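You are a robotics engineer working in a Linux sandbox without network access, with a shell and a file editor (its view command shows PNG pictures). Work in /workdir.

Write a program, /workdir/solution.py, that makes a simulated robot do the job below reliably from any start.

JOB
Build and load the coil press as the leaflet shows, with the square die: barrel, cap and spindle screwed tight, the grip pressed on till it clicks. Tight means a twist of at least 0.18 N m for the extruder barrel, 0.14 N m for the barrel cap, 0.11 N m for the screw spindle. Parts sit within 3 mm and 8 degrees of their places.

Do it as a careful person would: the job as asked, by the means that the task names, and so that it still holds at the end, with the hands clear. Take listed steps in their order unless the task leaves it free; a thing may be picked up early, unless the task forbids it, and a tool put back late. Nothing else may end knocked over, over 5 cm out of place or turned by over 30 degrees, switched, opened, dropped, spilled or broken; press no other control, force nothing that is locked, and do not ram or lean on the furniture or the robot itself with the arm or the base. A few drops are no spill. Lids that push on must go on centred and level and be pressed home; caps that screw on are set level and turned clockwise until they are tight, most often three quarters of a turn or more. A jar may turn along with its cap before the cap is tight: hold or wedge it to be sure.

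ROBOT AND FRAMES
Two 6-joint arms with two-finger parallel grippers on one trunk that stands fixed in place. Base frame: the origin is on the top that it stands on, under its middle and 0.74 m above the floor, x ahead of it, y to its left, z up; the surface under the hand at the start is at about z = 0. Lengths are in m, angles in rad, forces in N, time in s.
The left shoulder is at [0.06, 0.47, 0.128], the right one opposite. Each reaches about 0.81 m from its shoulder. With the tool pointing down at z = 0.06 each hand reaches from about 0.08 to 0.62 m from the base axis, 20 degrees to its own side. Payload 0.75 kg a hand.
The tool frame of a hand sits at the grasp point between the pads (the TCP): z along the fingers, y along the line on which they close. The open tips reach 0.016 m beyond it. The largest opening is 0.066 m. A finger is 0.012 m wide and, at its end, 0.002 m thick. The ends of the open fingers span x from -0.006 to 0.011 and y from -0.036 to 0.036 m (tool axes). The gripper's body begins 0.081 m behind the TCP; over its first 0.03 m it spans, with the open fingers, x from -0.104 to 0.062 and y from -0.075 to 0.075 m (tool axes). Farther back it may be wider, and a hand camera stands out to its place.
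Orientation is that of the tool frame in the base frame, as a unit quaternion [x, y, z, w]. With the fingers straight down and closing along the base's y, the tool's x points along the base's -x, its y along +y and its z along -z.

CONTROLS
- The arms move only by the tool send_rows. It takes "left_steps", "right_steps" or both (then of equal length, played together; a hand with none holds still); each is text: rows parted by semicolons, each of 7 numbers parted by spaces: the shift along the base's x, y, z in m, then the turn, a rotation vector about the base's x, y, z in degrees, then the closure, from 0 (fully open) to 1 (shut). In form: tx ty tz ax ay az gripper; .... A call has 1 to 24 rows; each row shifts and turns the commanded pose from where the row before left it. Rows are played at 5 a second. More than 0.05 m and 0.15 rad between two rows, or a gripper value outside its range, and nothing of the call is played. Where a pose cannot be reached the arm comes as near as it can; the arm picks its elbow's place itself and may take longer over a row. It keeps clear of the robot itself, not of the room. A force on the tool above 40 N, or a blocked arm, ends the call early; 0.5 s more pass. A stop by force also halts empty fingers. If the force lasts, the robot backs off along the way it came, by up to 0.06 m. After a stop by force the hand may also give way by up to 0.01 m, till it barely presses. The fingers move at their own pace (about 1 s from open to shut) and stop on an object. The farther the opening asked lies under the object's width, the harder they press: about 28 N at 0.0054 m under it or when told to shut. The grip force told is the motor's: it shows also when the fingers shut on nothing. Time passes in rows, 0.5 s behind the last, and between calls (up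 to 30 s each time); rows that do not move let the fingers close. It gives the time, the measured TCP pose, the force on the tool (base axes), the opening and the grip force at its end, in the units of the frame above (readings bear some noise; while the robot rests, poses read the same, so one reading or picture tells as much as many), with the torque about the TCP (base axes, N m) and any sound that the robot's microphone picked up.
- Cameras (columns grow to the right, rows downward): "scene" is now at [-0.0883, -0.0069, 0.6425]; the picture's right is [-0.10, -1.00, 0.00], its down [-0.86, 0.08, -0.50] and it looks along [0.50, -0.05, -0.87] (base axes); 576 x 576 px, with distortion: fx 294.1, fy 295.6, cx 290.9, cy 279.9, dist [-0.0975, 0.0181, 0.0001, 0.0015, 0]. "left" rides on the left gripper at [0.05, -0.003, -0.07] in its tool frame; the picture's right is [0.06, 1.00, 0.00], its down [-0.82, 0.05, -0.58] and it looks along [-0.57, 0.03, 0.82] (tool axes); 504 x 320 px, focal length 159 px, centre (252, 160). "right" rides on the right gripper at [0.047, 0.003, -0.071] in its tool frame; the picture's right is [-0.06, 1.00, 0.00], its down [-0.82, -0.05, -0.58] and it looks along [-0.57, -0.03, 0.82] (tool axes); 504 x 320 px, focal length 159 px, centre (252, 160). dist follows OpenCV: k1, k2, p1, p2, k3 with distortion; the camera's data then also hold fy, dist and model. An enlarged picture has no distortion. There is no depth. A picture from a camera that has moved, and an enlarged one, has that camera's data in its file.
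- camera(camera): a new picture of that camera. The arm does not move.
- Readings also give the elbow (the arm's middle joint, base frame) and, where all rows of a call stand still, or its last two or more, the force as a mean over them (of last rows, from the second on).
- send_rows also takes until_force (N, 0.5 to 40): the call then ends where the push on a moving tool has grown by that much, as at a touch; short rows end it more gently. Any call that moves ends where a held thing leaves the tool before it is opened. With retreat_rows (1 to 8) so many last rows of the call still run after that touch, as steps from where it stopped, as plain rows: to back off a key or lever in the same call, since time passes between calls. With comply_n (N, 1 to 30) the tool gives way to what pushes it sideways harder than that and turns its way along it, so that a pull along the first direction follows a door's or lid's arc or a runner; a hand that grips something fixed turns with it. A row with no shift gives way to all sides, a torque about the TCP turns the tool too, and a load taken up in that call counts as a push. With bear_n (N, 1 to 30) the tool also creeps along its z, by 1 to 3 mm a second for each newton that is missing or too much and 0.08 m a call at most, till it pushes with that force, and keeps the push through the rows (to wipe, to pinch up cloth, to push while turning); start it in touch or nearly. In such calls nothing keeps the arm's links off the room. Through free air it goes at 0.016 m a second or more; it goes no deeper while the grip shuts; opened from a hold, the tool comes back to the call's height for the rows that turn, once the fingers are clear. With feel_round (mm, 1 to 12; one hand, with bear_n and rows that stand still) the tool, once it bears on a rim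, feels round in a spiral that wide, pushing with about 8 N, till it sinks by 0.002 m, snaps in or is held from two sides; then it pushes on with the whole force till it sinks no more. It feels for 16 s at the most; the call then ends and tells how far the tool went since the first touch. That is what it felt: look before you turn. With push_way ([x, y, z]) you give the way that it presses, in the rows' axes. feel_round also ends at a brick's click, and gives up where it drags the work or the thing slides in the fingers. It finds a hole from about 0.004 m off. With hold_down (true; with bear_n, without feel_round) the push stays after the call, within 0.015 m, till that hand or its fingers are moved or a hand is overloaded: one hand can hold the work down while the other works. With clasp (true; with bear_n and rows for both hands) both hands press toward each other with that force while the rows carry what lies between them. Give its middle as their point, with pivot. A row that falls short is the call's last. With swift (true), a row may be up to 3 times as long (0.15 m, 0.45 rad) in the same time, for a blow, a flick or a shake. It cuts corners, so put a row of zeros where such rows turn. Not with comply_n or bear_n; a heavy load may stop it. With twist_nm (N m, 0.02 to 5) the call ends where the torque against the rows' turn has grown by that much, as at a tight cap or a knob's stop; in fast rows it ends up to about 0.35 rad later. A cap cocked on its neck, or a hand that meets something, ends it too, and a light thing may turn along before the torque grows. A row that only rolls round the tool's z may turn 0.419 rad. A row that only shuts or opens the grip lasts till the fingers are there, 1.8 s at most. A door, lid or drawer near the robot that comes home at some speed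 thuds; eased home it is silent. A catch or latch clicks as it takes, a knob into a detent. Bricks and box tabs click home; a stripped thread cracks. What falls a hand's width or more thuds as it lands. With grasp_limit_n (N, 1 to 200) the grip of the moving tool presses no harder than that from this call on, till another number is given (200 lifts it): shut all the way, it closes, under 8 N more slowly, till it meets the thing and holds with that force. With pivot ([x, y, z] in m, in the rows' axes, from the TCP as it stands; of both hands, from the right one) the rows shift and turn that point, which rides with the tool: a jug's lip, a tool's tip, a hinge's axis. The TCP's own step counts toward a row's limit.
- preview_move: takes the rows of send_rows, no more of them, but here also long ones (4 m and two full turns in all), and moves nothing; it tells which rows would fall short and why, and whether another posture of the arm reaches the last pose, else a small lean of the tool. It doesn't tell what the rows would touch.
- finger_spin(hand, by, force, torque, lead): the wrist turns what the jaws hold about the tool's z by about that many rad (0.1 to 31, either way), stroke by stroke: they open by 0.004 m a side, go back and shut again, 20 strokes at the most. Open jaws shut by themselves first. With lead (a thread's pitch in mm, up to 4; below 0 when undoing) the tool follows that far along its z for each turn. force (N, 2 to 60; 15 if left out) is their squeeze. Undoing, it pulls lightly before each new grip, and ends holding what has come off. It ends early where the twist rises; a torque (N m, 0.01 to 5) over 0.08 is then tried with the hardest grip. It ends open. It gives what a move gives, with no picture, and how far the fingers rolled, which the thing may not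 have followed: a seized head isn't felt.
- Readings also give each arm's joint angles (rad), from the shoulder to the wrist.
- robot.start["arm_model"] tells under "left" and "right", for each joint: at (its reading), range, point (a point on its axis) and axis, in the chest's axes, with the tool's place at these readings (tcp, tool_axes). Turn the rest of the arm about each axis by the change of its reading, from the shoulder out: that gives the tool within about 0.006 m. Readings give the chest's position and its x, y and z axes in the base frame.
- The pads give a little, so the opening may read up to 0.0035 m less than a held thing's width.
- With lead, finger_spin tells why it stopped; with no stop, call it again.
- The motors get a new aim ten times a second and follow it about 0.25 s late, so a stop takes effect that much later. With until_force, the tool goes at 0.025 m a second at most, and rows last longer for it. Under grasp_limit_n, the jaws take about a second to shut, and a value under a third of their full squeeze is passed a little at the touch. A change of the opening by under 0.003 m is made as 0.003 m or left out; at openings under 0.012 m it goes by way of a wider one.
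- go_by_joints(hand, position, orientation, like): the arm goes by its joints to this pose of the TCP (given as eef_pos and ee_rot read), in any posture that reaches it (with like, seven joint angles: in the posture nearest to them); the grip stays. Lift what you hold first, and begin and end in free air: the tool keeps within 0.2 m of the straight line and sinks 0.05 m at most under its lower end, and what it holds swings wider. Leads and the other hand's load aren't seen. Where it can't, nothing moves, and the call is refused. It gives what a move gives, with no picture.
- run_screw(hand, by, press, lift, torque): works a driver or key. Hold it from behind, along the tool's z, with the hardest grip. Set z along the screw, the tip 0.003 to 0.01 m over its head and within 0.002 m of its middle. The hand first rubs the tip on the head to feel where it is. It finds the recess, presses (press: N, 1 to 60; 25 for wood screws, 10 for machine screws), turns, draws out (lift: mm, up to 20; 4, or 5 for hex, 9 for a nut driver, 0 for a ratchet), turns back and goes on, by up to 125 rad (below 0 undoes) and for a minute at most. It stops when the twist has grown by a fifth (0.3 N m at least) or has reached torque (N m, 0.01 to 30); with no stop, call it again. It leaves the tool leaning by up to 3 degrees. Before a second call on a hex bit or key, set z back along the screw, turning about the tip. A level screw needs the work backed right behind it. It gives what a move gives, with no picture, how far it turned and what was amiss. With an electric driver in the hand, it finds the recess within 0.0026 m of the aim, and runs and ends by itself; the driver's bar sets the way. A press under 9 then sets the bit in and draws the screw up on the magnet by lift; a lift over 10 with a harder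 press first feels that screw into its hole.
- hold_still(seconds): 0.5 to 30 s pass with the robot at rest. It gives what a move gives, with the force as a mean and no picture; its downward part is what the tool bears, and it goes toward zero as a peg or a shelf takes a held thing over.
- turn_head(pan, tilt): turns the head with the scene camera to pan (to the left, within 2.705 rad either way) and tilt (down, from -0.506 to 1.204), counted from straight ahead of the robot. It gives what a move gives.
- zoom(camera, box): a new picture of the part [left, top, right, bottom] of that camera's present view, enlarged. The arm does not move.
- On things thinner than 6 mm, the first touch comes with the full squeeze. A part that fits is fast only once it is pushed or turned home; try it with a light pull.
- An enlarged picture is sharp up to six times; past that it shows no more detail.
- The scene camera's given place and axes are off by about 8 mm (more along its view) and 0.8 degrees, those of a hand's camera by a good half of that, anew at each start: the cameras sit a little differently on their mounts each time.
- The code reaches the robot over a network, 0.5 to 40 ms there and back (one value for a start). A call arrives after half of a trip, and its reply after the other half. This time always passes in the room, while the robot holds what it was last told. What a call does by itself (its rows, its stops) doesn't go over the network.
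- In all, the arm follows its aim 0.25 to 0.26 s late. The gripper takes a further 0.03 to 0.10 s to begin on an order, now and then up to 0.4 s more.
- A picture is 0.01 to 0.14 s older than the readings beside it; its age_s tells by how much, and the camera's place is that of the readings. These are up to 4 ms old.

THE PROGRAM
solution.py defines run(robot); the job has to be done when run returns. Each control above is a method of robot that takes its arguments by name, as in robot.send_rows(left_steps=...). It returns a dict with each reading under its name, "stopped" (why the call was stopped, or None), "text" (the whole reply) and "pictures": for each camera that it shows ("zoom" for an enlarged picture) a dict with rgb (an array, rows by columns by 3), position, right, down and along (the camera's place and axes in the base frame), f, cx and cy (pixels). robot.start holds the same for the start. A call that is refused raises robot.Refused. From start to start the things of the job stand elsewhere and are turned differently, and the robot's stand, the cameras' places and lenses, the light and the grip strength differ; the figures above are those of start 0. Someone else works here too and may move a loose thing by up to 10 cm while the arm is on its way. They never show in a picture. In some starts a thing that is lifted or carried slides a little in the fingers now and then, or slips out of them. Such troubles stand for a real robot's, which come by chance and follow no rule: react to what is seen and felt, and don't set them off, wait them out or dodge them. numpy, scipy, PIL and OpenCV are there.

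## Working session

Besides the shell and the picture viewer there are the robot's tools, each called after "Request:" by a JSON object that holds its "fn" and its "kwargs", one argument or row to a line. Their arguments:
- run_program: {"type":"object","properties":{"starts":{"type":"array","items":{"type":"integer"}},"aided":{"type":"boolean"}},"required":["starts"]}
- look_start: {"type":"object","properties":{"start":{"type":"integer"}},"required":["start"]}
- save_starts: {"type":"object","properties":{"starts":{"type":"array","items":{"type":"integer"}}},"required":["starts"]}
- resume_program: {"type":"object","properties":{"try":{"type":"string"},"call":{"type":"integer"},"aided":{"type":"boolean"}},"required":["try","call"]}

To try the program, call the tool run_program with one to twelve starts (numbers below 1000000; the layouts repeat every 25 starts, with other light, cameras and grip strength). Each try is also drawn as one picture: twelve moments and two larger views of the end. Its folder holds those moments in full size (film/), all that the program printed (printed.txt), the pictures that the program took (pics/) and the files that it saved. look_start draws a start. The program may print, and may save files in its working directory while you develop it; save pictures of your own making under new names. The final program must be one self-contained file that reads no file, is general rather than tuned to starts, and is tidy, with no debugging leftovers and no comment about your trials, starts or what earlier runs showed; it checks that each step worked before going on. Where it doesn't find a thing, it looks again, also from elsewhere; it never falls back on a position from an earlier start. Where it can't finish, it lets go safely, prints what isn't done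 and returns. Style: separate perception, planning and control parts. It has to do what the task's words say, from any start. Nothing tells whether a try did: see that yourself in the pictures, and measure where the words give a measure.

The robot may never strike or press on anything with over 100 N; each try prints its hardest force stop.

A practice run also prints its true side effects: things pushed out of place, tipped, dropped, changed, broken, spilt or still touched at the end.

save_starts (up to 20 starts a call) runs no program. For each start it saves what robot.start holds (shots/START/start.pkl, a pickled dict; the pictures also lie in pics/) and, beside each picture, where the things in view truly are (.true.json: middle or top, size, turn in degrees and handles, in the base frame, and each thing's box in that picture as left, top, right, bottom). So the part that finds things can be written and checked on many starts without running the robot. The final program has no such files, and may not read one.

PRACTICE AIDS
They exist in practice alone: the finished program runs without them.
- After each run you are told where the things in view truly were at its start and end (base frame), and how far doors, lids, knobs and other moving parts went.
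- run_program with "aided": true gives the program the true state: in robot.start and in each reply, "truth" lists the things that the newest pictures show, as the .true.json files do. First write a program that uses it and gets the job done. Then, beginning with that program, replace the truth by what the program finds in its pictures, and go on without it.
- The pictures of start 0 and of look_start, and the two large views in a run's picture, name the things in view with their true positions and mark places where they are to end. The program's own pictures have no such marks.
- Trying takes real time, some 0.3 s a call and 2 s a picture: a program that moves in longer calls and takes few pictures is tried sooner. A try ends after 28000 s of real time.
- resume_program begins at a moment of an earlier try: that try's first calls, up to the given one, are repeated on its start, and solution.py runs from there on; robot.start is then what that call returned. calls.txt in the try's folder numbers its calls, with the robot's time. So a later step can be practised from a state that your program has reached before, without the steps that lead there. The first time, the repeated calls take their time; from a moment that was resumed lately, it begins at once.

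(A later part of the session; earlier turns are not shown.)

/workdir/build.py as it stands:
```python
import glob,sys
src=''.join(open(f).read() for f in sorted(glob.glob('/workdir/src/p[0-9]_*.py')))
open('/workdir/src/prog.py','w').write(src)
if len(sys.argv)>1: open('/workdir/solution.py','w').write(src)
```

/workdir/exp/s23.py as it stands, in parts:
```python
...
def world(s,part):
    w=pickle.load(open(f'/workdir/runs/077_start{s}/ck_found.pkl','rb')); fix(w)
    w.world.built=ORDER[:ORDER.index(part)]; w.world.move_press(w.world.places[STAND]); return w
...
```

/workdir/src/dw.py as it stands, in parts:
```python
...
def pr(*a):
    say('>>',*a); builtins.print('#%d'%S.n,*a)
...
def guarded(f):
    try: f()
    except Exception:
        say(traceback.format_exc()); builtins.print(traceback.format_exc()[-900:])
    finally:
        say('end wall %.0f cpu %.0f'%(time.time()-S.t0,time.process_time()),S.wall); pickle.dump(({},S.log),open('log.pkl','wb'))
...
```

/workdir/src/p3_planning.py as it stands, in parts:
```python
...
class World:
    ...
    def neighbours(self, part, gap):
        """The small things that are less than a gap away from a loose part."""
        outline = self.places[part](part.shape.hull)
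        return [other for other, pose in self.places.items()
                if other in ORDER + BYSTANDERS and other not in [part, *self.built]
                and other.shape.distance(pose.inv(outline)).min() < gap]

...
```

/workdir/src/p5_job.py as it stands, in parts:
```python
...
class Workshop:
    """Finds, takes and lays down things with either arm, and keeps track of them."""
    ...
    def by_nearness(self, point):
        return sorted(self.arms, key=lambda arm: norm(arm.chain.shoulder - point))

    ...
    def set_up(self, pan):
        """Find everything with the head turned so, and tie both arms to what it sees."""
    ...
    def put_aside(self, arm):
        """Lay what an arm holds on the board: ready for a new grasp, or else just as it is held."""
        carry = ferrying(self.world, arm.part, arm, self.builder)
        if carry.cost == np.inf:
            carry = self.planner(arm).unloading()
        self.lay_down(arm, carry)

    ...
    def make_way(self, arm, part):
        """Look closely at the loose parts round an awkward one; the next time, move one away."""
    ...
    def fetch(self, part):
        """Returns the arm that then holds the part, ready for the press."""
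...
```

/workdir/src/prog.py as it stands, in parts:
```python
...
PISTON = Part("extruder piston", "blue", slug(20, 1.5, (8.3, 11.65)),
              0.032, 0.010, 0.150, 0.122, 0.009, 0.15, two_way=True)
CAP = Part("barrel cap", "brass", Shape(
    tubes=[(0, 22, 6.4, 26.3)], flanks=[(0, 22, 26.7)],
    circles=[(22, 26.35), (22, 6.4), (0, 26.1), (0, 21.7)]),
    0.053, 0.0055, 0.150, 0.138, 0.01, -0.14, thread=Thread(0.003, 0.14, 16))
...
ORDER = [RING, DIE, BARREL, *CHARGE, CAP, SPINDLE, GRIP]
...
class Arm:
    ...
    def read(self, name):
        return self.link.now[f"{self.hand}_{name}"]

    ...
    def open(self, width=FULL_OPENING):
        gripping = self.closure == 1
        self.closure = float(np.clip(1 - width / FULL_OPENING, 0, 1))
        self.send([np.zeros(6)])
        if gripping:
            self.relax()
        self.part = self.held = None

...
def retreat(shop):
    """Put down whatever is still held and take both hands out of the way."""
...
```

```bash
cd /workdir; cat src/p6_build.py; cat mk.sh; cat src/dw.py
```

```text
# ======================================================================================
# The job
# ======================================================================================

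TRIMS = np.array([(0, 0), (2, 0), (-2, 0), (0, 1.3), (0, -1.3)]) / 1000    # ahead and aside


class Job:
    """Builds the press on its stand, one part after the other."""

    def __init__(self, shop):
        self.shop, self.world = shop, shop.world
        self.surveyor = None    # the arm that measured the press last

    @property
    def stand(self):
        return self.world.places[STAND]

    def build(self):
        for part in ORDER:
            self.install(part)
            self.world.built.append(part)
            self.world.move_press(self.stand)
            print(f"The {part.name} is in place.")

    def install(self, part):
        """Bring a part to its seat, taking up the work again wherever a trouble has left it."""
        on_press = False
        for _ in range(15):
            try:
                pose = None
                if not on_press:
                    pose = self.deliver(self.shop.fetch(part), part)
                    on_press = True
                if self.complete(part, pose):
                    return
                on_press = False
            except Trouble as trouble:
                print(f"Trouble: {trouble}.")
                on_press = on_press or self.recover(part)
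        raise Trouble(f"the {part.name} could not be built in")

    def recover(self, part):
        """After a trouble on the way; returns whether the part may have come down on the press."""
        self.surveyor = None
        for arm in self.shop.arms:
            try:
                if arm.part:
                    self.shop.check_load(arm)
                    if part.thread and has_entered(part, self.stand.inv @ arm.load):
                        self.shop.let_go(arm, part)
            except Trouble as trouble:
                print(f"Trouble: {trouble}.")
        lost = part not in self.world.places and not any(arm.part for arm in self.shop.arms)
        return lost and norm((self.shop.last_seen.get(part, Z) - self.stand.p)[:2]) < 0.04

    def measure_press(self, arm, level, radius):
        """Correct the press's place at a level over its foot; returns whether it was seen."""
        seen = self.shop.sight(arm, STAND, [self.stand], radius, self.world.press(), STANDING)
        if seen.edges > 0.45:
            self.world.move_press(Pose(self.stand.R, seen.pose.at(level) - level * Z))
            self.surveyor = arm
        return seen.edges > 0.45

    def find_press(self, arm, tool, level):
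        """Measure the press afresh from near a tool pose, past what the hand holds."""
        vantages = self.shop.planner(arm).vantages(tool, self.world.press(), self.stand,
                                                   self.stand.at(level - 0.012)[2])
        for radius, vantage in zip((0.012, 0.03), vantages[::3]):
            self.shop.go(arm, vantage)
            if self.measure_press(arm, level, radius):
                return
        self.shop.put_aside(arm)
        self.shop.survey()
        raise Trouble("the press was not where it had stood")

    def inspect(self, arm, part, guesses, radius, doubt=CLOSE):
        """A sighting of a part on the press, its pose given in the stand's frame."""
        height = self.stand.inv(guesses[0].p)[2]
        below = [(other.shape, other.seat - height) for other in [STAND, *self.world.built]]
        seen = self.shop.sight(arm, part, guesses, radius, stacked([(part.shape, 0)], below), doubt)
        pose = max(ends(part, seen.pose), key=lambda end: end.axis[2])
        return replace(seen, pose=self.stand.inv @ pose)

    def line_up(self, arm, part):
        """Hold the part just over the press; returns the tool pose at which it enters."""
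        planner = self.shop.planner(arm)
        way = arm.held.inv
        cost, target = planner.setting(part, way, planner.entries(part, way))
        if cost == np.inf:
            self.shop.put_aside(arm)
            raise Trouble(f"the {part.name} sat awry in the fingers")
        self.find_press(arm, target @ way, part.entry)
        target = Pose(target.R, self.stand.at(part.entry))
        self.shop.go(arm, (target @ way).shifted(0.02 * Z))
        self.shop.check_load(arm)
        return arm.carrying(target, target @ way)

    def hook_on(self, arm, level, trim):
        """Hang the ring's far side over the boss, draw it taut, then lower the held side.

        It is drawn by the waist alone, which gives most and leaves the hand's height as it is.
        """
        foot, bore, waist = level(arm.held.p), 2 * RING.shape.tubes[0, 2], arm.chain.shoulder
        swept = np.cross(Z, foot - waist)
        sense = np.sign(swept @ (level(PINCH) - foot))
        ahead = sense * unit(swept)
        aside, far = np.cross(Z, ahead), foot - bore / 2 * ahead
        hook = level.inv(far)

        def ring(tip, pull, depth):
            return level.turned(rot(tip * aside), far).shifted(
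                (pull + trim[1]) * ahead + 0.6 * trim[0] * aside - depth * Z)

        arm.line(ring(RING.tip, -0.0035, -0.006), 0.006)
        arm.settle(ring(RING.tip, -0.0035, -0.002), hook, 0.0008, 0.002, 0.03, tries=5)
        arm.settle(ring(RING.tip, -0.0035, 0.004), hook, 0.001, 0.0012, 0.04, tries=5)
        arm.line(arm.pose.turned(rot_z(sense * 0.0085 / norm(swept)), waist), 0.002, force=0 * Z)
        for share, pull in ((0.5, 0.004), (1, 0.003)):
            depth = max(far[2] - arm.pose(hook)[2], 0.0035)
            tip = RING.tip + share * (-min((depth + 0.0005) / bore, 0.13) - RING.tip)
            arm.line(ring(tip, pull, min(depth, 0.005)), 0.003, force=0 * Z)
        sunk = far[2] + 0.0015 - arm.pose(TIPS)[:, 2].min()
        if sunk > 0:        # the inner finger must not be wedged beside the boss as it opens
            arm.settle(arm.pose.shifted((sunk + 0.0005) * Z), PINCH, 0.001, 0.0008, 0.04, tries=3)

    def lead_in(self, arm, part, level, trim):
        """Dip the part's low edge in, slide it on until that touches, then set it level.

        Returns the angle by which it was then turned into its thread.
        """
        turn = self.shop.planner(arm).first_turn(part, level)[1] if part.thread else 0
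        foot, ahead = level(arm.held.p), heading(bearing(level))
        if arm.chain.strain(level.turned(rot(part.tip * np.cross(Z, ahead)), foot)) == np.inf:
            ahead = -ahead
        aside = np.cross(Z, ahead)
        shift, slide = trim[0] * ahead + trim[1] * aside, 0.0025 * abs(np.sign(part.tip)) * ahead
        tilted = level.turned(rot(part.tip * aside), foot).shifted(shift)
        over, push = tilted.shifted(0.01 * Z - slide), -2.5 * Z
        arm.line(over, 0.006)
        arm.settle(over, arm.held.p, 0.0008, 0.003, 0.03, tries=6)
        arm.line(tilted.shifted(-slide), 0.002, force=push)
        arm.line(tilted.shifted(-0.001 * Z + slide), 0.001, force=push)
        down = level.shifted(shift + 0.4 * slide - part.sink * Z)
        if part is DIE:     # lightly held, it stays flat in its recess while the hand turns
            arm.shut(9)
        arm.line(down, 0.003, force=push / 2)
        if part.thread:
            arm.swing(down.shifted(-0.4 * slide), self.stand.p, -turn, force=push / 2)
        return turn

    def deliver(self, arm, part):
        """Bring the held part into the press and let go; returns its pose in the stand's frame."""
        for trim in TRIMS:
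            level, turn = self.line_up(arm, part), 0
            if part is RING:
                self.hook_on(arm, level, trim)
            else:
                turn = self.lead_in(arm, part, level, trim)
            seen = self.inspect(arm, part, [arm.load], 0.004)
            pose = seen.pose if seen.edges > 0.5 else self.stand.inv @ arm.load
            if is_hooked(pose) if part is RING else has_entered(part, pose):
                if part is GRIP and not arm.bear_down():
                    break
                self.world.places[part] = self.stand @ pose
                self.shop.let_go(arm, part)
                return pose
            print(f"The {part.name} stayed on the rim.")
            self.withdraw(arm, part, turn)
        arm.line(arm.pose.shifted(0.03 * Z), 0.005)
        self.shop.put_aside(arm)
        raise Trouble(f"the {part.name} would not go in")

    def withdraw(self, arm, part, turn):
        """Turn a part back and lift it off the press, but leave it there if its thread holds it."""
        arm.shut(part.squeeze)
        if turn:
            arm.swing(arm.pose, self.stand.p, turn, force=Z)
        tool, height = arm.pose, arm.load.p[2]
        arm.line(tool.shifted(0.016 * Z), 0.005)
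        self.shop.check_load(arm)
        if part.thread and arm.load.p[2] < height + 0.007:
            arm.line(tool, 0.005, force=0 * Z)
            self.shop.let_go(arm, part)
            raise Trouble(f"the {part.name} does not come off again")
        arm.line(tool.shifted(0.025 * Z), 0.005)

    def complete(self, part, delivered):
        """Tighten and check a part that was left on the press; false if it has to be taken anew.

        delivered is its pose when it was let go, if it was let go on purpose.
        """
        arm, pose = self.shop.builder, delivered
        arm.open()
        if not (delivered and part.thread and arm is self.surveyor):
            pose = self.examine(arm, part, 0.4 if delivered and part is not RING else 0.55)
        if pose and (part.thread and has_entered(part, pose)
                     or part is SPINDLE and is_upright(pose)):
            pose = self.screw(arm, part, min(pose.p[2], part.entry - 0.006 * (part is SPINDLE)))
        if pose and is_seated(part, pose) and (delivered or part is not GRIP):
            return True
        print(f"The {part.name} is not in its seat.")
        self.world.places.pop(part, None)
        if pose:
            self.world.places[part] = self.stand @ pose
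        return False

    def examine(self, arm, part, enough):
        """The pose of a part in or on the press in the stand's frame, or None if it is not there.

        A sighting at its seat that scores enough ends the search; any other has to be clearer.
        """
        planner, middle = self.shop.planner(arm), self.stand.at(part.seat + part.height / 2)
        if part in CHARGE:
            tools = planner.overviews(self.stand.at(part.entry))
        else:
            tools = planner.viewpoints(middle, (0.06, 0.1), 0.7 * (part in (DIE, SPINDLE)))
        may_stick = part.thread or part is RING
        heights = np.arange(part.seat, part.entry, 0.004) if may_stick else [part.seat]
        doubtful = Sighting(None)
        for tool in distinct(arm.chain, tools, 2):
            self.shop.go(arm, tool)
            if arm is not self.surveyor:
                self.measure_press(arm, part.entry, 0.012)
            within = self.inspect(arm, part, [Pose(self.stand.R, self.stand.at(height))
                                              for height in heights], 0.003,
                                  SNUG if part in CHARGE else CLOSE)
            if within.score > enough and (part.thread or is_seated(part, within.pose)):
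                return within.pose
            above = self.stand.at(part.entry + part.height / 3)
            upon = self.inspect(arm, part, attitudes(part, above, True), 0.03, FREE)
            seen = max(within, upon, key=lambda seen: seen.score)
            if seen.score > 0.6:
                return seen.pose
            if seen.score > doubtful.score and (seen.score > 0.45 if seen is within else seen.sure):
                doubtful = seen
        return doubtful.pose

    def screw(self, arm, part, height):
        """Screw a part tight, or else out again if it sticks; returns its pose on the stand."""
        self.world.places[part] = Pose(p=self.stand.at(height))
        lean, first, angle = self.shop.planner(arm).stroke(part, self.world.places[part])
        way = grasp(part, first, lean)
        self.shop.go(arm, way.shifted(self.stand.at(height + part.height - part.hold + 0.02)))
        arm.line(way.shifted(self.stand.at(height)))
        pose, tight = self.tighten(arm, part, way, angle, self.gauge(arm, part, height))
        if not tight:
            print(f"The {part.name} sticks in its thread and is turned out again.")
            top, lead = part.entry - 0.005, part.thread.rise * angle
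            for height in np.arange(pose.p[2], top + part.thread.pitch, lead):
                start = grasp(part, first - angle, lean).shifted(self.stand.at(min(height, top)))
                self.stroke(arm, part, start, -angle, 3)
            pose = self.gauge(arm, part, top)
        self.shop.let_go(arm, part)
        return pose

    def tighten(self, arm, part, way, angle, pose):
        """Turn a part down stroke by stroke; returns its pose and whether it is tight."""
        lead, stalls = part.thread.rise * angle, 0
        for _ in range(20):
            height, stops = pose.p[2], []
            count = max(1 + int(0.001 / lead), min(int((height - part.seat) / lead), 4))
            while len(stops) < count and sum(stops[-2:]) < 2:
                start = way.shifted(self.stand.at(max(height - len(stops) * lead, part.seat)))
                stops.append(self.stroke(arm, part, start, angle, stalls))
            pose = self.gauge(arm, part, max(height - count * lead, part.seat))
            stalls = stalls + 1 if height - pose.p[2] < 0.4 * len(stops) * lead else 0
            if is_seated(part, pose) and (sum(stops[-2:]) == 2 or stalls + any(stops) > 1):
                print(f"The {part.name} is down and turns no more",
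                      f"under a twist of {part.thread.sought:.2f} N m." if any(stops) else
                      "before the fingers slip.")
                return pose, True
            if stalls == 3:
                break
        return pose, False

    def stroke(self, arm, part, start, angle, vigour):
        """Grip, turn clockwise, open and swing back; returns whether the twist ended the turn."""
        axis, thread = self.stand.p, part.thread
        arm.settle(start, aside=0.002, height=0.0025, tilt=0.05, tries=3)
        arm.shut(thread.squeeze * 1.15 ** vigour)
        inward = {"force": -(3 + vigour) * Z, "twist_nm": thread.sought}
        options = inward if angle > 0 else {"force": Z}
        stopped = arm.swing(start, axis, -angle, thread.rise * angle, **options)
        done = wrap(bearing(start) - bearing(arm.pose))
        arm.open(approach_width(part, 0.014))
        arm.swing(start.turned(rot_z(-done), axis).shifted(-thread.rise * done * Z), axis, done)
        return "torque grew" in (stopped or "")

    def gauge(self, arm, part, height):
        """Measure a screwed part between the open fingers, and by it the press's place."""
        seen = self.inspect(arm, part, [Pose(p=self.stand.at(height + more))
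                                        for more in (0, 0.002, -0.002)], 0.004)
        if seen.edges < 0.4:
            self.shop.let_go(arm, part)
            raise Trouble(f"the {part.name} is out of sight")
        drift = 0.6 * seen.pose.at(part.hold) * [1, 1, 0]
        self.world.move_press(self.stand @ Pose(p=drift))
        self.world.places[part] = Pose(p=self.stand.at(seen.pose.p[2]))
        return seen.pose.shifted(-drift)


def is_upright(pose, aside=0.006):
    """Whether a pose in the stand's frame stands on the press's axis."""
    return norm(pose.p[:2]) < aside and angle_between(pose.axis, Z) < np.radians(6)


def has_entered(part, pose):
    """Whether a part's whole foot, posed in the stand's frame, is past the rim that takes it."""
    radius = 0.005 if part in (SPINDLE, GRIP) else part.shape.bounds[1][0]
    highest = pose.p[2] + 0.5 * radius * np.sin(angle_between(pose.axis, Z))
    if part is DIE and abs(wrap(pose.yaw, np.pi / 2)) > np.radians(5):
        return False
    if part is DIE and norm(pose.p[:2]) < 0.001:    # centred, it drops in once it is let go
        highest -= 0.0015
    depth = 0.006 if part in CHARGE else {DIE: 0.0005, SPINDLE: 0.0045}.get(part, 0.0015)
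    return highest < part.entry - depth and norm(pose.p[:2]) < (0.018 if part is SPINDLE else 0.008)


def is_hooked(pose):
    """Whether the held ring, posed in the stand's frame, hangs round the boss with its far side."""
    lowest = pose.p[2] - 0.023 * np.sin(angle_between(pose.axis, Z))
    return lowest < RING.entry - 0.001 and norm(pose.p[:2]) < 0.003


def is_seated(part, pose):
    """Whether a pose in the stand's frame is the part's place; the barrel pushes the ring home."""
    if part is RING:
        return pose.p[2] + 0.022 * np.sin(angle_between(pose.axis, Z)) < part.entry - 0.0015
    if part in (RED_PLUG, WHITE_PLUG):
        return pose.p[2] < part.entry - part.height
    square = part is not DIE or abs(wrap(pose.yaw, np.pi / 2)) < np.radians(8)
    return (square and abs(pose.p[2] - part.seat) < {DIE: 0.0017, GRIP: 0.01}.get(part, 0.0035)
            and is_upright(pose, 0.01 if part is GRIP else 0.005))


def retreat(shop):
    """Put down whatever is still held and take both hands out of the way."""
    for step, arm in product((shop.put_aside, shop.park), shop.arms):
        try:
            if arm.part or step == shop.park:
                step(arm)
        except Trouble as trouble:
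            print(f"Trouble: {trouble}.")


def run(robot):
    shop = Workshop(robot)
    try:
        for pan in (0, 0.15, -0.15):
            try:
                shop.set_up(pan)
                break
            except Trouble as trouble:
                print(f"Trouble: {trouble}.")
        else:
            raise Trouble("the work place could not be made out")
        Job(shop).build()
        print("The coil press is built and loaded.")
    except Trouble as trouble:
        missing = ", ".join(part.name for part in ORDER if part not in shop.world.built)
        print(f"Stopped: {trouble}. Not built in: {missing}.")
    retreat(shop)
#!/bin/bash
# mk.sh            -> dev wrapper for a full run;  mk.sh RUN TAG [upto] -> resume wrapper
cd /workdir; python build.py
if [ -z "$1" ]; then
printf "import sys; sys.path.insert(0,'/workdir/src')\nimport dw\ndef run(robot): dw.full(robot)\n" > solution.py
else
d=$(ls -d /workdir/runs/$1* | head -1)
printf "import sys; sys.path.insert(0,'/workdir/src')\nimport dw\ndef run(robot): dw.resume(robot,'$d/ck_$2.pkl',${3:-9})\n" > solution.py
basename $d; grep "checkpoint $2 " $d/trace.txt
fi
"""Practice wrapper round prog: traces to a file, crops, checkpoints."""
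from dv import *
import prog, copyreg, traceback, builtins
S=type('S',(),dict(n=0,crops=0,shop=None,truth={},wall={},t=0.,t0=time.time(),f=None,log=[]))
def say(*a):
    if S.f is None: S.f=open('trace.txt','a',buffering=1)
    builtins.print('#%d t%.0f'%(S.n,S.t),*a,file=S.f)
def pr(*a):
    say('>>',*a); builtins.print('#%d'%S.n,*a)
prog.print=pr
def tdict(r):
    t=r.get('truth')
    if t is None: return {}
    return {x['name']:x for x in (t['things'] if isinstance(t,dict) else t)}
_call=Link.__call__
def call(s,control,**k):
    w=time.time()
    try: r=_call(s,control,**k)
    finally: S.n+=1
    S.wall[control]=S.wall.get(control,np.zeros(3))+[1,time.time()-w,sum(v.count(';')+1 for a,v in k.items() if 'steps' in a)]
    S.t=r.get('t',S.t); S.truth.update(tdict(r)); S.fresh=tdict(r)
    S.log.append((control,k,{a:b for a,b in r.items() if a not in('pictures','truth')}))
    if r.get('stopped'): say('STOP',r['stopped'][:110])
    if control=='send_rows':
        h=[l for l in r['text'].split('\n') if 'heard' in l or 'short' in l]
        if h: say('TEXT',h)
    return r
Link.__call__=call
STATIC={**{p.name:p for p in vars(prog).values() if isinstance(p,Part)},**{'rails '+k.name:p for k,p in RAILS.items()}}
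def getpart(n): return STATIC[n]
def mkpart(d): return Part(**d)
def redpart(p):
    for k,v in STATIC.items():
        if v is p: return getpart,(k,)
    return mkpart,(dict(vars(p)),)
copyreg.pickle(Part,redpart)
def save(w,tag):
    r=w.link.robot; w.link.robot=None; w.calls=S.n
    pickle.dump(w,open('ck_%s.pkl'%tag,'wb')); w.link.robot=r; say('checkpoint',tag,'call',S.n)
def fix(w):
    h=w.cloths.shape; h.bounds[1][2]=.065; h.give=getattr(h,'give',.004); w.laid_down=getattr(w,"laid_down",[]); w.world.mishaps=getattr(w.world,"mishaps",[]); w.world.awkward=getattr(w.world,"awkward",None); w.world.folds=getattr(w.world,'folds',np.empty((0,3))); [setattr(a,"cast",getattr(a,"cast",np.zeros(2))) for a in w.arms]
def load(robot,path):
    w=pickle.load(open(path,'rb')); w.link.robot=robot; S.n=w.calls; S.shop=w; fix(w); return w
def trace(cls,name,f,before=None):
    o=getattr(cls,name)
    def g(s,*a,**k):
        if before: before(s,*a,**k)
        t=time.process_time(); r=o(s,*a,**k)
        if f: f(s,r,time.process_time()-t,*a,**k)
        return r
    setattr(cls,name,g)
def mm(p): return '[%s]'%' '.join('%.1f'%(1000*v) for v in p)
def pp(P): return mm(P.p)+'(%.2f %.2f %.2f)'%tuple(P.axis)
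def tr(name):
    t=getattr(S,'fresh',{}).get(name)
    if not t: return ''
    s=S.truth.get('extruder stand'); 
    rel=np.array(t['centre'])-[*s['centre'][:2],s['foot_top_z'][0]] if s and 'foot_top_z' in s else np.array(t['centre'])
    return 'TRUE mid-stand %s y%.0f t%.0f'%(mm(rel),t['yaw'],t['tilt'])
def keep(im,txt):
    os.makedirs('c',exist_ok=True)
    if im.shape[1]<504: im=cv2.copyMakeBorder(im,0,0,0,504-im.shape[1],0)
    cv2.putText(im,'%d #%d %s'%(S.crops,S.n,txt),(3,13),0,0.45,(0,255,255),1,cv2.LINE_AA); cv2.imwrite('c/%03d.jpg'%S.crops,im); S.crops+=1
_look=Arm.look
def look(s,*a,**k):
    S.view=_look(s,*a,**k); return S.view
Arm.look=look
def on_sight(s,r,t,arm,part,guesses,radius,shape=None,doubt=None):
    v=S.view; shape=shape or part.shape
    os.makedirs('v',exist_ok=True)
    pickle.dump(dict(jpg=cv2.imencode('.png',v.rgb)[1],f=v.f,centre=v.centre,pose=v.pose,free=np.packbits(v.free),part=part,guesses=guesses,radius=radius,shape=shape,doubt=doubt,result=r),open('v/%03d.pkl'%S.crops,'wb'))
    st=s.world.places[STAND]
    say(' c%d'%S.crops,arm.hand[0],part.name[-12:],pp(r.pose),'e%.2f c%.2f s%.2f'%(r.edges,r.colour,r.score),'d',mm(part.middle(r.pose)-part.middle(guesses[0])),'%.1fs'%t,
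        *(('mid-stand',mm(part.middle(r.pose)-st.p),tr(part.name)) if tr(part.name) else ()))
    keep(draw(v,shape,r.pose,k=320/v.rgb.shape[0]),'%s e%.2f c%.2f s%.2f'%(part.name,r.edges,r.colour,r.score))
trace(Workshop,'sight',on_sight)
def on_survey(s,r,t):
    for p,P in s.world.places.items():
        if p.name not in('cloths','camera mast','rails'): say('  place',p.name,pp(P),'yaw %.0f'%np.degrees(P.yaw))
    say('survey %.1fs'%t); v=S.table; im=v.rgb[:,:,::-1].copy(); im[v.free==0]=im[v.free==0]*.7
    for p,P in s.world.places.items():
        if p in ORDER+BYSTANDERS+[STAND,BOARD]: draw(v,p.shape,P,im,1)
    cv2.imwrite('survey%d.jpg'%S.n,im)
trace(Workshop,'survey',on_survey)
_over=prog.overhead
def over(*a,**k):
    S.table=_over(*a,**k); return S.table
prog.overhead=over
trace(Workshop,'calibrate',lambda s,r,t,arm: say('calibrated',arm.hand,np.degrees(arm.offsets),mm(arm.shift)))
trace(Workshop,'pick',lambda s,r,t,arm,part,c: say('picked held',pp(arm.held),'op',arm.opening) if r else say('lies otherwise'),
      lambda s,arm,part,c: say('PICK',arm.hand[0],part.name,'cost %.1f lean %.0f tool'%(c.cost,np.degrees(np.arcsin(-c.grasp.R[2,0]))),np.round((c.source@c.grasp).axis,2),'->',pp(c.target)))
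trace(Workshop,'check_load',lambda s,r,t,arm: say('held',pp(arm.held),'op',arm.opening))
trace(Workshop,'lay_down',None,lambda s,arm,c: say('LAY',arm.hand[0],arm.part.name,pp(c.target)))
trace(Workshop,'search',None,lambda s,part: say('SEARCH',part.name))
trace(Workshop,'set_up',lambda s,r,t,pan: save(s,'setup'))
trace(Arm,'shut',lambda s,r,t,n: say('shut',n,'op %.1f F %.0f'%(s.opening*1000,s.read('finger_force'))) if not S.quiet else 0)
S.quiet=False
def on_follow(s,r,t,path,*a,**k):
    if S.lead and s.part:
        st=S.shop.world.places[STAND]; say('    foot',mm(s.load.p-st.p),'aim',mm((s.chain.forward(path[-1])@s.held).p-st.p),'tilt %.2f'%angle_between(s.load.axis,Z),'F',np.round(s.read('wrist_force')).astype(int))
S.lead=False
trace(Arm,'follow',on_follow)
def on_lead(s,r,t,arm,part,level,trim): say('led in',r,mm(arm.load.p-s.stand.p),'tilt %.2f'%angle_between(arm.load.axis,Z),'F',np.round(arm.read('wrist_force')),'op %.1f'%(arm.opening*1000))
trace(Job,'lead_in',on_lead,lambda s,arm,part,level,trim: say('LEAD',arm.hand[0],part.name,'lean %.0f'%np.degrees(angle_between(level.axis,-Z)),'stretch %.2f'%arm.chain.stretch(level),mm(trim)))
trace(Job,'lead_in',lambda *a: setattr(S,'lead',False),lambda *a: setattr(S,'lead',True))
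trace(Job,'hook_on',lambda s,r,t,arm,level,trim: on_lead(s,r,t,arm,RING,level,trim),lambda s,arm,level,trim: say('HOOK',arm.hand[0],'lean %.0f'%np.degrees(angle_between(level.axis,-Z)),'ahead',np.round(unit((level(PINCH)-level(arm.held.p))*[1,1,0]),2),mm(trim)))
trace(Job,'hook_on',lambda *a: setattr(S,'lead',False),lambda *a: setattr(S,'lead',True))
trace(Workshop,'calibrate_by',lambda s,r,t,arm,part,ch: say('by',part.name,r))
trace(Job,'inspect',lambda s,r,t,arm,part,*a,**k: say('  on press',pp(r.pose),'yaw %.0f'%np.degrees(r.pose.yaw)))
def b_stroke(*a): S.quiet=True
def on_stroke(s,r,t,arm,part,start,angle,vig):
    S.quiet=False; L=S.log[-3][2]
    say('stroke %.0f deg v%d Mz %.2f'%(np.degrees(angle),vig,L[arm.hand+'_moment'][2]),'op %.1f F%.0f'%(L[arm.hand+'_opening']*1000,L[arm.hand+'_finger_force']),'TWIST' if r else '')
trace(Job,'stroke',on_stroke,b_stroke)
trace(Arm,'bear_down',lambda s,r,t: setattr(S,'lead',False),lambda s: setattr(S,'lead',True))
trace(Job,'install',None,lambda s,part: (save(s.shop,str(ORDER.index(part))),say('=====',part.name,'wall %.0f'%(time.time()-S.t0))))
trace(Planner,'delivery',lambda s,r,t,part,src: say('  delivery',s.arm.hand[0],'cost %.1f %.1fs'%(r.cost,t)) if not S.quiet else 0)
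_f=prog.ferrying
def ferry2(*a):
    t=time.process_time(); S.quiet=True; r=_f(*a); S.quiet=False; say('  ferry',a[2].hand,'%.1f s cost %.1f'%(time.process_time()-t,r.cost)); return r
prog.ferrying=ferry2
trace(Workshop,'__init__',lambda s,r,t,robot: setattr(S,'shop',s))
def guarded(f):
    try: f()
    except Exception:
        say(traceback.format_exc()); builtins.print(traceback.format_exc()[-900:])
    finally:
        say('end wall %.0f cpu %.0f'%(time.time()-S.t0,time.process_time()),S.wall); pickle.dump(({},S.log),open('log.pkl','wb'))
def full(robot): guarded(lambda: prog.run(robot))
def resume(robot,path,upto=9):
    def go():
        w=load(robot,path); keep_all=list(ORDER); job=Job(w)
        try:
            for part in ORDER[len(w.world.built):upto]:
                job.install(part); w.world.built.append(part); w.world.move_press(job.stand); pr('The',part.name,'is in place.')
        except Trouble as e: pr('Stopped',e)
        save(w,'end')
        if upto==9: retreat(w)
    guarded(go)

def on_folds(s,r,t,arm,part):
    F=s.world.folds
    if len(F):
        v=S.view; im=v.rgb[:,:,::-1].copy()
        for x,y in np.round(v.project(F)).astype(int): cv2.circle(im,(int(x),int(y)),1,(0,0,255),-1)
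        k=320/im.shape[0]; say(' c%d folds'%S.crops,len(F),'near %.1f'%(1000*part.shape.distance(s.world.places[part].inv(F)).min())); keep(cv2.resize(im,None,fx=k,fy=k),'folds')
trace(Workshop,'trace_cloth',on_folds)
trace(Workshop,'pick',None,lambda s,arm,part,c: say('snag %.1f'%(1000*s.world.snag(c.source@c.grasp,c.opening)),'pinch z %.1f'%(1000*c.grasp(PINCH)[2]),'op',c.opening) if len(s.world.folds) else 0)
```

```bash
cd /workdir; python build.py; cat > solution.py <<'E'
import sys; sys.path.insert(0,'/workdir/src')
import dw, prog
from dw import *
def run(robot):
    def go():
        w=Workshop(robot); w.set_up(0)
        far=max([CAP,PISTON],key=lambda p: w.world.places[p].p[0] if p in w.world.places else 0)
        pr('far',far.name,w.world.places[far].p)
        for i in range(5):
            try:
                arm=w.fetch(far); pr('FETCHED',far.name,arm.hand); w.put_aside(arm); break
            except Trouble as e: pr('T',e)
        parts=[p for p in ORDER if p in w.world.places and [o for o in w.world.neighbours(p,0.11) if o in ORDER]]
        part=parts[0]; arm=w.by_nearness(w.world.places[part].p)[0]
        for i in range(2):
            try: w.make_way(arm,part); pr('made way',part.name,[p.name for p in w.laid_down])
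            except Trouble as e: pr('T',e)
        retreat(w)
    guarded(go)
E
```

```text
(no output)
```

Request:
{"fn": "run_program", "kwargs": {
  "starts": [1109,1117]
}}

```text
start 1109: the program ran to its end; ended at 367 s after 140 calls; force stops 0; side effects: none; picture: runs/078_start1109/film.png
truly, at the start (base frame, m): extruder stand middle [0.53, -0.075, 0.046], turned 90.0 degrees; sealing ring middle [0.49, -0.345, 0.023], turned 90.0 degrees; square die middle [0.58, -0.295, 0.023], turned 90.0 degrees; terracotta clay plug middle [0.366, 0.078, 0.018], turned -86.0 degrees; white clay plug middle [0.353, -0.031, 0.016], turned -88.0 degrees; extruder piston middle [0.529, 0.118, 0.022], turned 167.0 degrees; extruder barrel middle [0.406, -0.397, 0.036], turned -83.0 degrees; barrel cap middle [0.669, 0.166, 0.011], turned 14.0 degrees; screw spindle middle [0.481, 0.269, 0.017], turned 105.0 degrees; black hand grip middle [0.591, 0.23, 0.022], turned 100.0 degrees; folded teal t-shirt middle [0.546, 0.668, 0.031], turned 91.0 degrees; folded teal t-shirt middle [0.537, 0.663, 0.01], turned 89.0 degrees; coil press leaflet middle [0.223, -0.061, 0.133], turned 89.0 degrees; strap die middle [0.58, -0.225, 0.023], turned 90.0 degrees; teal t-shirt middle [0.382, 0.415, 0.035], its own corners (two of the hem, then the upper outer ends) [[0.462, 0.409, 0.002], [0.383, 0.389, 0.001], [0.364, 0.513, 0.001], [0.442, 0.341, 0.003]], the middle of its top edge [0.289, 0.467, 0.002], 18% lying open; round die middle [0.58, -0.365, 0.023], turned 90.0 degrees
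truly, at the end (base frame, m): extruder stand middle [0.53, -0.075, 0.046], turned 90.0 degrees; sealing ring middle [0.49, -0.345, 0.023], turned 90.0 degrees; square die middle [0.404, -0.315, 0.017], turned 145.0 degrees; terracotta clay plug middle [0.366, 0.078, 0.018], turned -86.0 degrees; white clay plug middle [0.353, -0.031, 0.016], turned -88.0 degrees; extruder piston middle [0.529, 0.118, 0.022], turned 167.0 degrees; extruder barrel middle [0.412, -0.396, 0.035], turned -20.0 degrees; barrel cap middle [0.425, -0.235, 0.023], turned -72.0 degrees; screw spindle middle [0.482, 0.269, 0.017], turned 94.0 degrees; black hand grip middle [0.591, 0.23, 0.022], turned 100.0 degrees; blue towel middle [0.322, -0.541, 0.019], its own corners [[0.266, -0.623, 0.001], [0.216, -0.476, 0.002], [0.312, -0.466, 0.029], [0.437, -0.581, 0.001]], 25% lying open; teal t-shirt middle [0.382, 0.415, 0.035], its own corners (two of the hem, then the upper outer ends) [[0.462, 0.409, 0.002], [0.383, 0.389, 0.001], [0.364, 0.513, 0.001], [0.442, 0.341, 0.003]], the middle of its top edge [0.289, 0.467, 0.002], 18% lying open; folded teal t-shirt middle [0.546, 0.668, 0.031], turned 91.0 degrees; folded teal t-shirt middle [0.537, 0.663, 0.01], turned 89.0 degrees; round die middle [0.58, -0.365, 0.023], turned 90.0 degrees
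#60 far barrel cap [ 0.67  0.17 -0.  ]
#100 FETCHED barrel cap right
#117 made way sealing ring ['barrel cap', 'barrel cap']
#138 made way sealing ring ['barrel cap', 'barrel cap', 'square die']

start 1117: the program ran to its end; ended at 360 s after 144 calls; force stops 0; side effects: none; picture: runs/078_start1117/film.png
truly, at the start (base frame, m): extruder stand middle [0.458, -0.138, 0.046], turned 168.0 degrees; sealing ring middle [0.49, -0.345, 0.023], turned 90.0 degrees; square die middle [0.58, -0.295, 0.023], turned 90.0 degrees; terracotta clay plug middle [0.413, 0.012, 0.024], turned 33.0 degrees; white clay plug middle [0.405, 0.127, 0.024], turned -30.0 degrees; extruder piston middle [0.664, 0.041, 0.01], turned 132.0 degrees; extruder barrel middle [0.388, -0.332, 0.032], turned 78.0 degrees; barrel cap middle [0.474, 0.154, 0.023], turned 17.0 degrees; screw spindle middle [0.475, 0.235, 0.024], turned -27.0 degrees; black hand grip middle [0.622, 0.198, 0.022], turned -170.0 degrees; coil press leaflet middle [0.245, -0.033, 0.133], turned 89.0 degrees; coil press ware board middle [0.51, -0.075, 0.02], turned 90.0 degrees; strap die middle [0.58, -0.225, 0.023], turned 90.0 degrees; round die middle [0.58, -0.365, 0.023], turned 90.0 degrees; blue towel middle [0.322, -0.541, 0.019], its own corners [[0.266, -0.623, 0.001], [0.216, -0.476, 0.002], [0.312, -0.466, 0.029], [0.437, -0.581, 0.001]], 25% lying open; teal t-shirt middle [0.382, 0.415, 0.035], its own corners (two of the hem, then the upper outer ends) [[0.462, 0.409, 0.002], [0.383, 0.389, 0.001], [0.364, 0.513, 0.001], [0.442, 0.341, 0.003]], the middle of its top edge [0.289, 0.467, 0.002], 18% lying open
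truly, at the end (base frame, m): extruder stand middle [0.458, -0.138, 0.046], turned 168.0 degrees; sealing ring middle [0.49, -0.345, 0.023], turned 90.0 degrees; square die middle [0.463, -0.275, 0.017], turned 97.0 degrees; terracotta clay plug middle [0.413, 0.012, 0.024], turned 33.0 degrees; white clay plug middle [0.405, 0.127, 0.024], turned -30.0 degrees; extruder piston middle [0.405, -0.259, 0.022], turned -25.0 degrees; extruder barrel middle [0.388, -0.332, 0.032], turned 78.0 degrees; barrel cap middle [0.474, 0.154, 0.023], turned 17.0 degrees; screw spindle middle [0.475, 0.235, 0.024], turned -27.0 degrees; black hand grip middle [0.622, 0.198, 0.022], turned -170.0 degrees; blue towel middle [0.322, -0.541, 0.019], its own corners [[0.266, -0.623, 0.001], [0.216, -0.476, 0.002], [0.312, -0.466, 0.029], [0.437, -0.581, 0.001]], 25% lying open; teal t-shirt middle [0.382, 0.415, 0.035], its own corners (two of the hem, then the upper outer ends) [[0.462, 0.409, 0.002], [0.383, 0.389, 0.001], [0.364, 0.513, 0.001], [0.442, 0.341, 0.003]], the middle of its top edge [0.289, 0.467, 0.002], 18% lying open; folded teal t-shirt middle [0.546, 0.668, 0.031], turned 91.0 degrees; folded teal t-shirt middle [0.537, 0.663, 0.01], turned 89.0 degrees; round die middle [0.58, -0.365, 0.023], turned 90.0 degrees
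#64 far extruder piston [ 0.68  0.04 -0.  ]
#109 FETCHED extruder piston right
#125 made way sealing ring ['extruder piston', 'extruder piston']
#142 made way sealing ring ['extruder piston', 'extruder piston', 'square die']
```

```bash
cd /workdir; cat exp/s26.py; sed -n 1020,1040p src/prog.py; time PYTHONPATH=src python exp/s26.py 2>&1 | tail -20
```

```text
import sys; sys.path.insert(0,'/workdir/exp')
from s23 import *
w=pickle.load(open('/workdir/exp/w1117.pkl','rb')); fix(w); arm=w.arms[0]; part=PISTON; P=w.world.places[part]
print(arm.chain.limits[2],arm.chain.crook,arm.chain.upper,arm.chain.fore)
G=w.world.places[GRIP]
for grip in (G,Pose(p=(.639,.199,.012)),None):
  w.world.places.pop(GRIP,None)
  if grip: w.world.places[GRIP]=grip
  for aw in (None,part):
    out=[]
    for dx in (-.004,0,.005,.01,.015,.02):
        w.world.awkward=aw; w.world.places[part]=Q=P.shifted([dx,0,0]); t=time.time()
        pk=list(Planner(w.world,arm).picks(part,Q)); out.append((len(pk),*(('%.1f'%pk[0].cost,'%.3f'%arm.chain.stretch(pk[0].source@pk[0].grasp)) if pk else ())))
    print(grip and mm(grip.p),aw is part,out,'%.1fs'%(time.time()-t))
w.world.places[GRIP]=Pose(p=(.639,.199,.012)); w.world.places[part]=P; t=time.time(); print(w.choose(arm,part,2.1)[0].cost,time.time()-t)
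        fore = np.arctan2(out - self.upper * np.sin(upper), wrist[2] - self.upper * np.cos(upper))
        rest = (rot_z(azimuth) @ rot_y(fore)).T @ pose.R
        return np.array([self.sense * azimuth, upper - self.crook, fore - upper + self.crook,
                         self.sense * np.arctan2(rest[1, 2], rest[0, 2]),
                         np.arccos(np.clip(rest[2, 2], -1, 1)),
                         self.sense * np.arctan2(rest[2, 1], -rest[2, 0])])

    def strain(self, pose, daring=False):
        """How awkward a pose is: 0 is easy, infinity is out of range or singular."""
        q, stretch = self.inverse(pose), self.stretch(pose)
        room = (np.minimum(q - self.limits[:, 0], self.limits[:, 1] - q) - LIMIT_MARGINS).min()
        if not 0.3 < stretch < (0.995 if daring else 0.985) or room < 0 or q[4] < 0.2:
            return np.inf
        return (12 * max(stretch - 0.87, 0) + 30 * max(stretch - 0.96, 0) + max(0.33 - room, 0)
                + 1.5 * max(0.6 - q[4], 0) + 0.1 * abs(q[3]) + 0.05 * abs(q[5]))

    def dead_band(self, q):
        """Each joint's mean of command minus reading, and half the width of its dead band."""
        _, wrist, tool = self.links(q)
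        near, far = (np.array([wrist, tool.p]) - self.shoulder) @ heading(self.sense * q[0])
        lever = max(0.525 * near + 0.475 * far - 0.45, -0.25)
Traceback (most recent call last):
  File "/workdir/exp/s26.py", line 2, in <module>
    from s23 import *
  File "/workdir/exp/s23.py", line 3, in <module>
    from dw import *
  File "/workdir/src/dw.py", line 2, in <module>
    from dv import *
  File "/workdir/src/dv.py", line 3, in <module>
    from prog import *
  File "/workdir/src/prog.py", line 10, in <module>
    import cv2
ModuleNotFoundError: No module named 'cv2'
real	0m0.199s
user	0m0.083s
sys	0m0.029s
```

```bash
cd /workdir; echo $PYTHONPATH; time python exp/s26.py 2>&1 | tail -8; cp src/prog.py /tmp/prog_a.py; sed -i 's/(0.995 if daring else 0.985)/0.985/' src/prog.py; time python exp/s26.py 2>&1 | tail -8; cp /tmp/prog_a.py src/prog.py
```

```text
[0.03 3.11] 0.19582398306861926 0.30588684182226605 0.2999358097993635
[603.7 193.0 38.5] False [(6, '2.5', '0.975'), (0,), (0,), (0,), (0,), (0,)] 0.3s
[603.7 193.0 38.5] True [(28, '2.3', '0.969'), (20, '2.5', '0.974'), (8, '2.8', '0.981'), (2, '3.3', '0.983'), (0,), (0,)] 1.0s
[639.0 199.0 12.0] False [(12, '2.2', '0.966'), (4, '2.4', '0.971'), (4, '2.7', '0.978'), (0,), (0,), (0,)] 0.3s
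[639.0 199.0 12.0] True [(52, '2.2', '0.966'), (38, '2.4', '0.971'), (22, '2.7', '0.978'), (6, '3.2', '0.980'), (0,), (0,)] 1.0s
None False [(16, '2.2', '0.966'), (8, '2.4', '0.971'), (8, '2.7', '0.978'), (0,), (0,), (0,)] 0.3s
None True [(74, '2.1', '0.965'), (60, '2.3', '0.970'), (34, '2.6', '0.977'), (18, '2.9', '0.984'), (4, '3.3', '0.983'), (0,)] 0.9s
3.4926101409269994 5.7663843631744385
[0.03 3.11] 0.19582398306861926 0.30588684182226605 0.2999358097993635
[603.7 193.0 38.5] False [(6, '2.5', '0.975'), (0,), (0,), (0,), (0,), (0,)] 0.3s
[603.7 193.0 38.5] True [(16, '2.3', '0.969'), (8, '2.5', '0.974'), (4, '2.9', '0.974'), (0,), (0,), (0,)] 0.9s
[639.0 199.0 12.0] False [(12, '2.2', '0.966'), (4, '2.4', '0.971'), (4, '2.7', '0.978'), (0,), (0,), (0,)] 0.3s
[639.0 199.0 12.0] True [(34, '2.2', '0.966'), (16, '2.4', '0.971'), (12, '2.7', '0.978'), (0,), (0,), (0,)] 1.0s
None False [(16, '2.2', '0.966'), (8, '2.4', '0.971'), (8, '2.7', '0.978'), (0,), (0,), (0,)] 0.3s
None True [(54, '2.1', '0.965'), (34, '2.3', '0.970'), (24, '2.6', '0.977'), (6, '3.1', '0.976'), (0,), (0,)] 0.9s
3.4926101409269994 4.574077129364014
real	0m41.454s
user	0m39.770s
sys	0m0.150s

real	0m35.999s
user	0m35.257s
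sys	0m0.071s
```

```bash
cd /workdir; python build.py x; cp solution.py runs/sol_080.py; python -m pyflakes solution.py 2>/dev/null; python -c "import ast;ast.parse(open('solution.py').read())"; grep -n "daring" solution.py; sed -i 's/"""How awkward a pose is: 0 is easy, infinity is out of range or singular."""/"""How awkward a pose is: 0 is easy, infinity is out of range or singular.\n\n        A daring arm may stretch out almost straight.\n        """/' src/p3_planning.py; python build.py x; cp solution.py runs/sol_080.py; sed -n 1025,1038p solution.py; python -c "import solution"
```

```text
1027:    def strain(self, pose, daring=False):
1031:        if not 0.3 < stretch < (0.995 if daring else 0.985) or room < 0 or q[4] < 0.2:
                         self.sense * np.arctan2(rest[2, 1], -rest[2, 0])])

    def strain(self, pose, daring=False):
        """How awkward a pose is: 0 is easy, infinity is out of range or singular.

        A daring arm may stretch out almost straight.
        """
        q, stretch = self.inverse(pose), self.stretch(pose)
        room = (np.minimum(q - self.limits[:, 0], self.limits[:, 1] - q) - LIMIT_MARGINS).min()
        if not 0.3 < stretch < (0.995 if daring else 0.985) or room < 0 or q[4] < 0.2:
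            return np.inf
        return (12 * max(stretch - 0.87, 0) + 30 * max(stretch - 0.96, 0) + max(0.33 - room, 0)
                + 1.5 * max(0.6 - q[4], 0) + 0.1 * abs(q[3]) + 0.05 * abs(q[5]))
```

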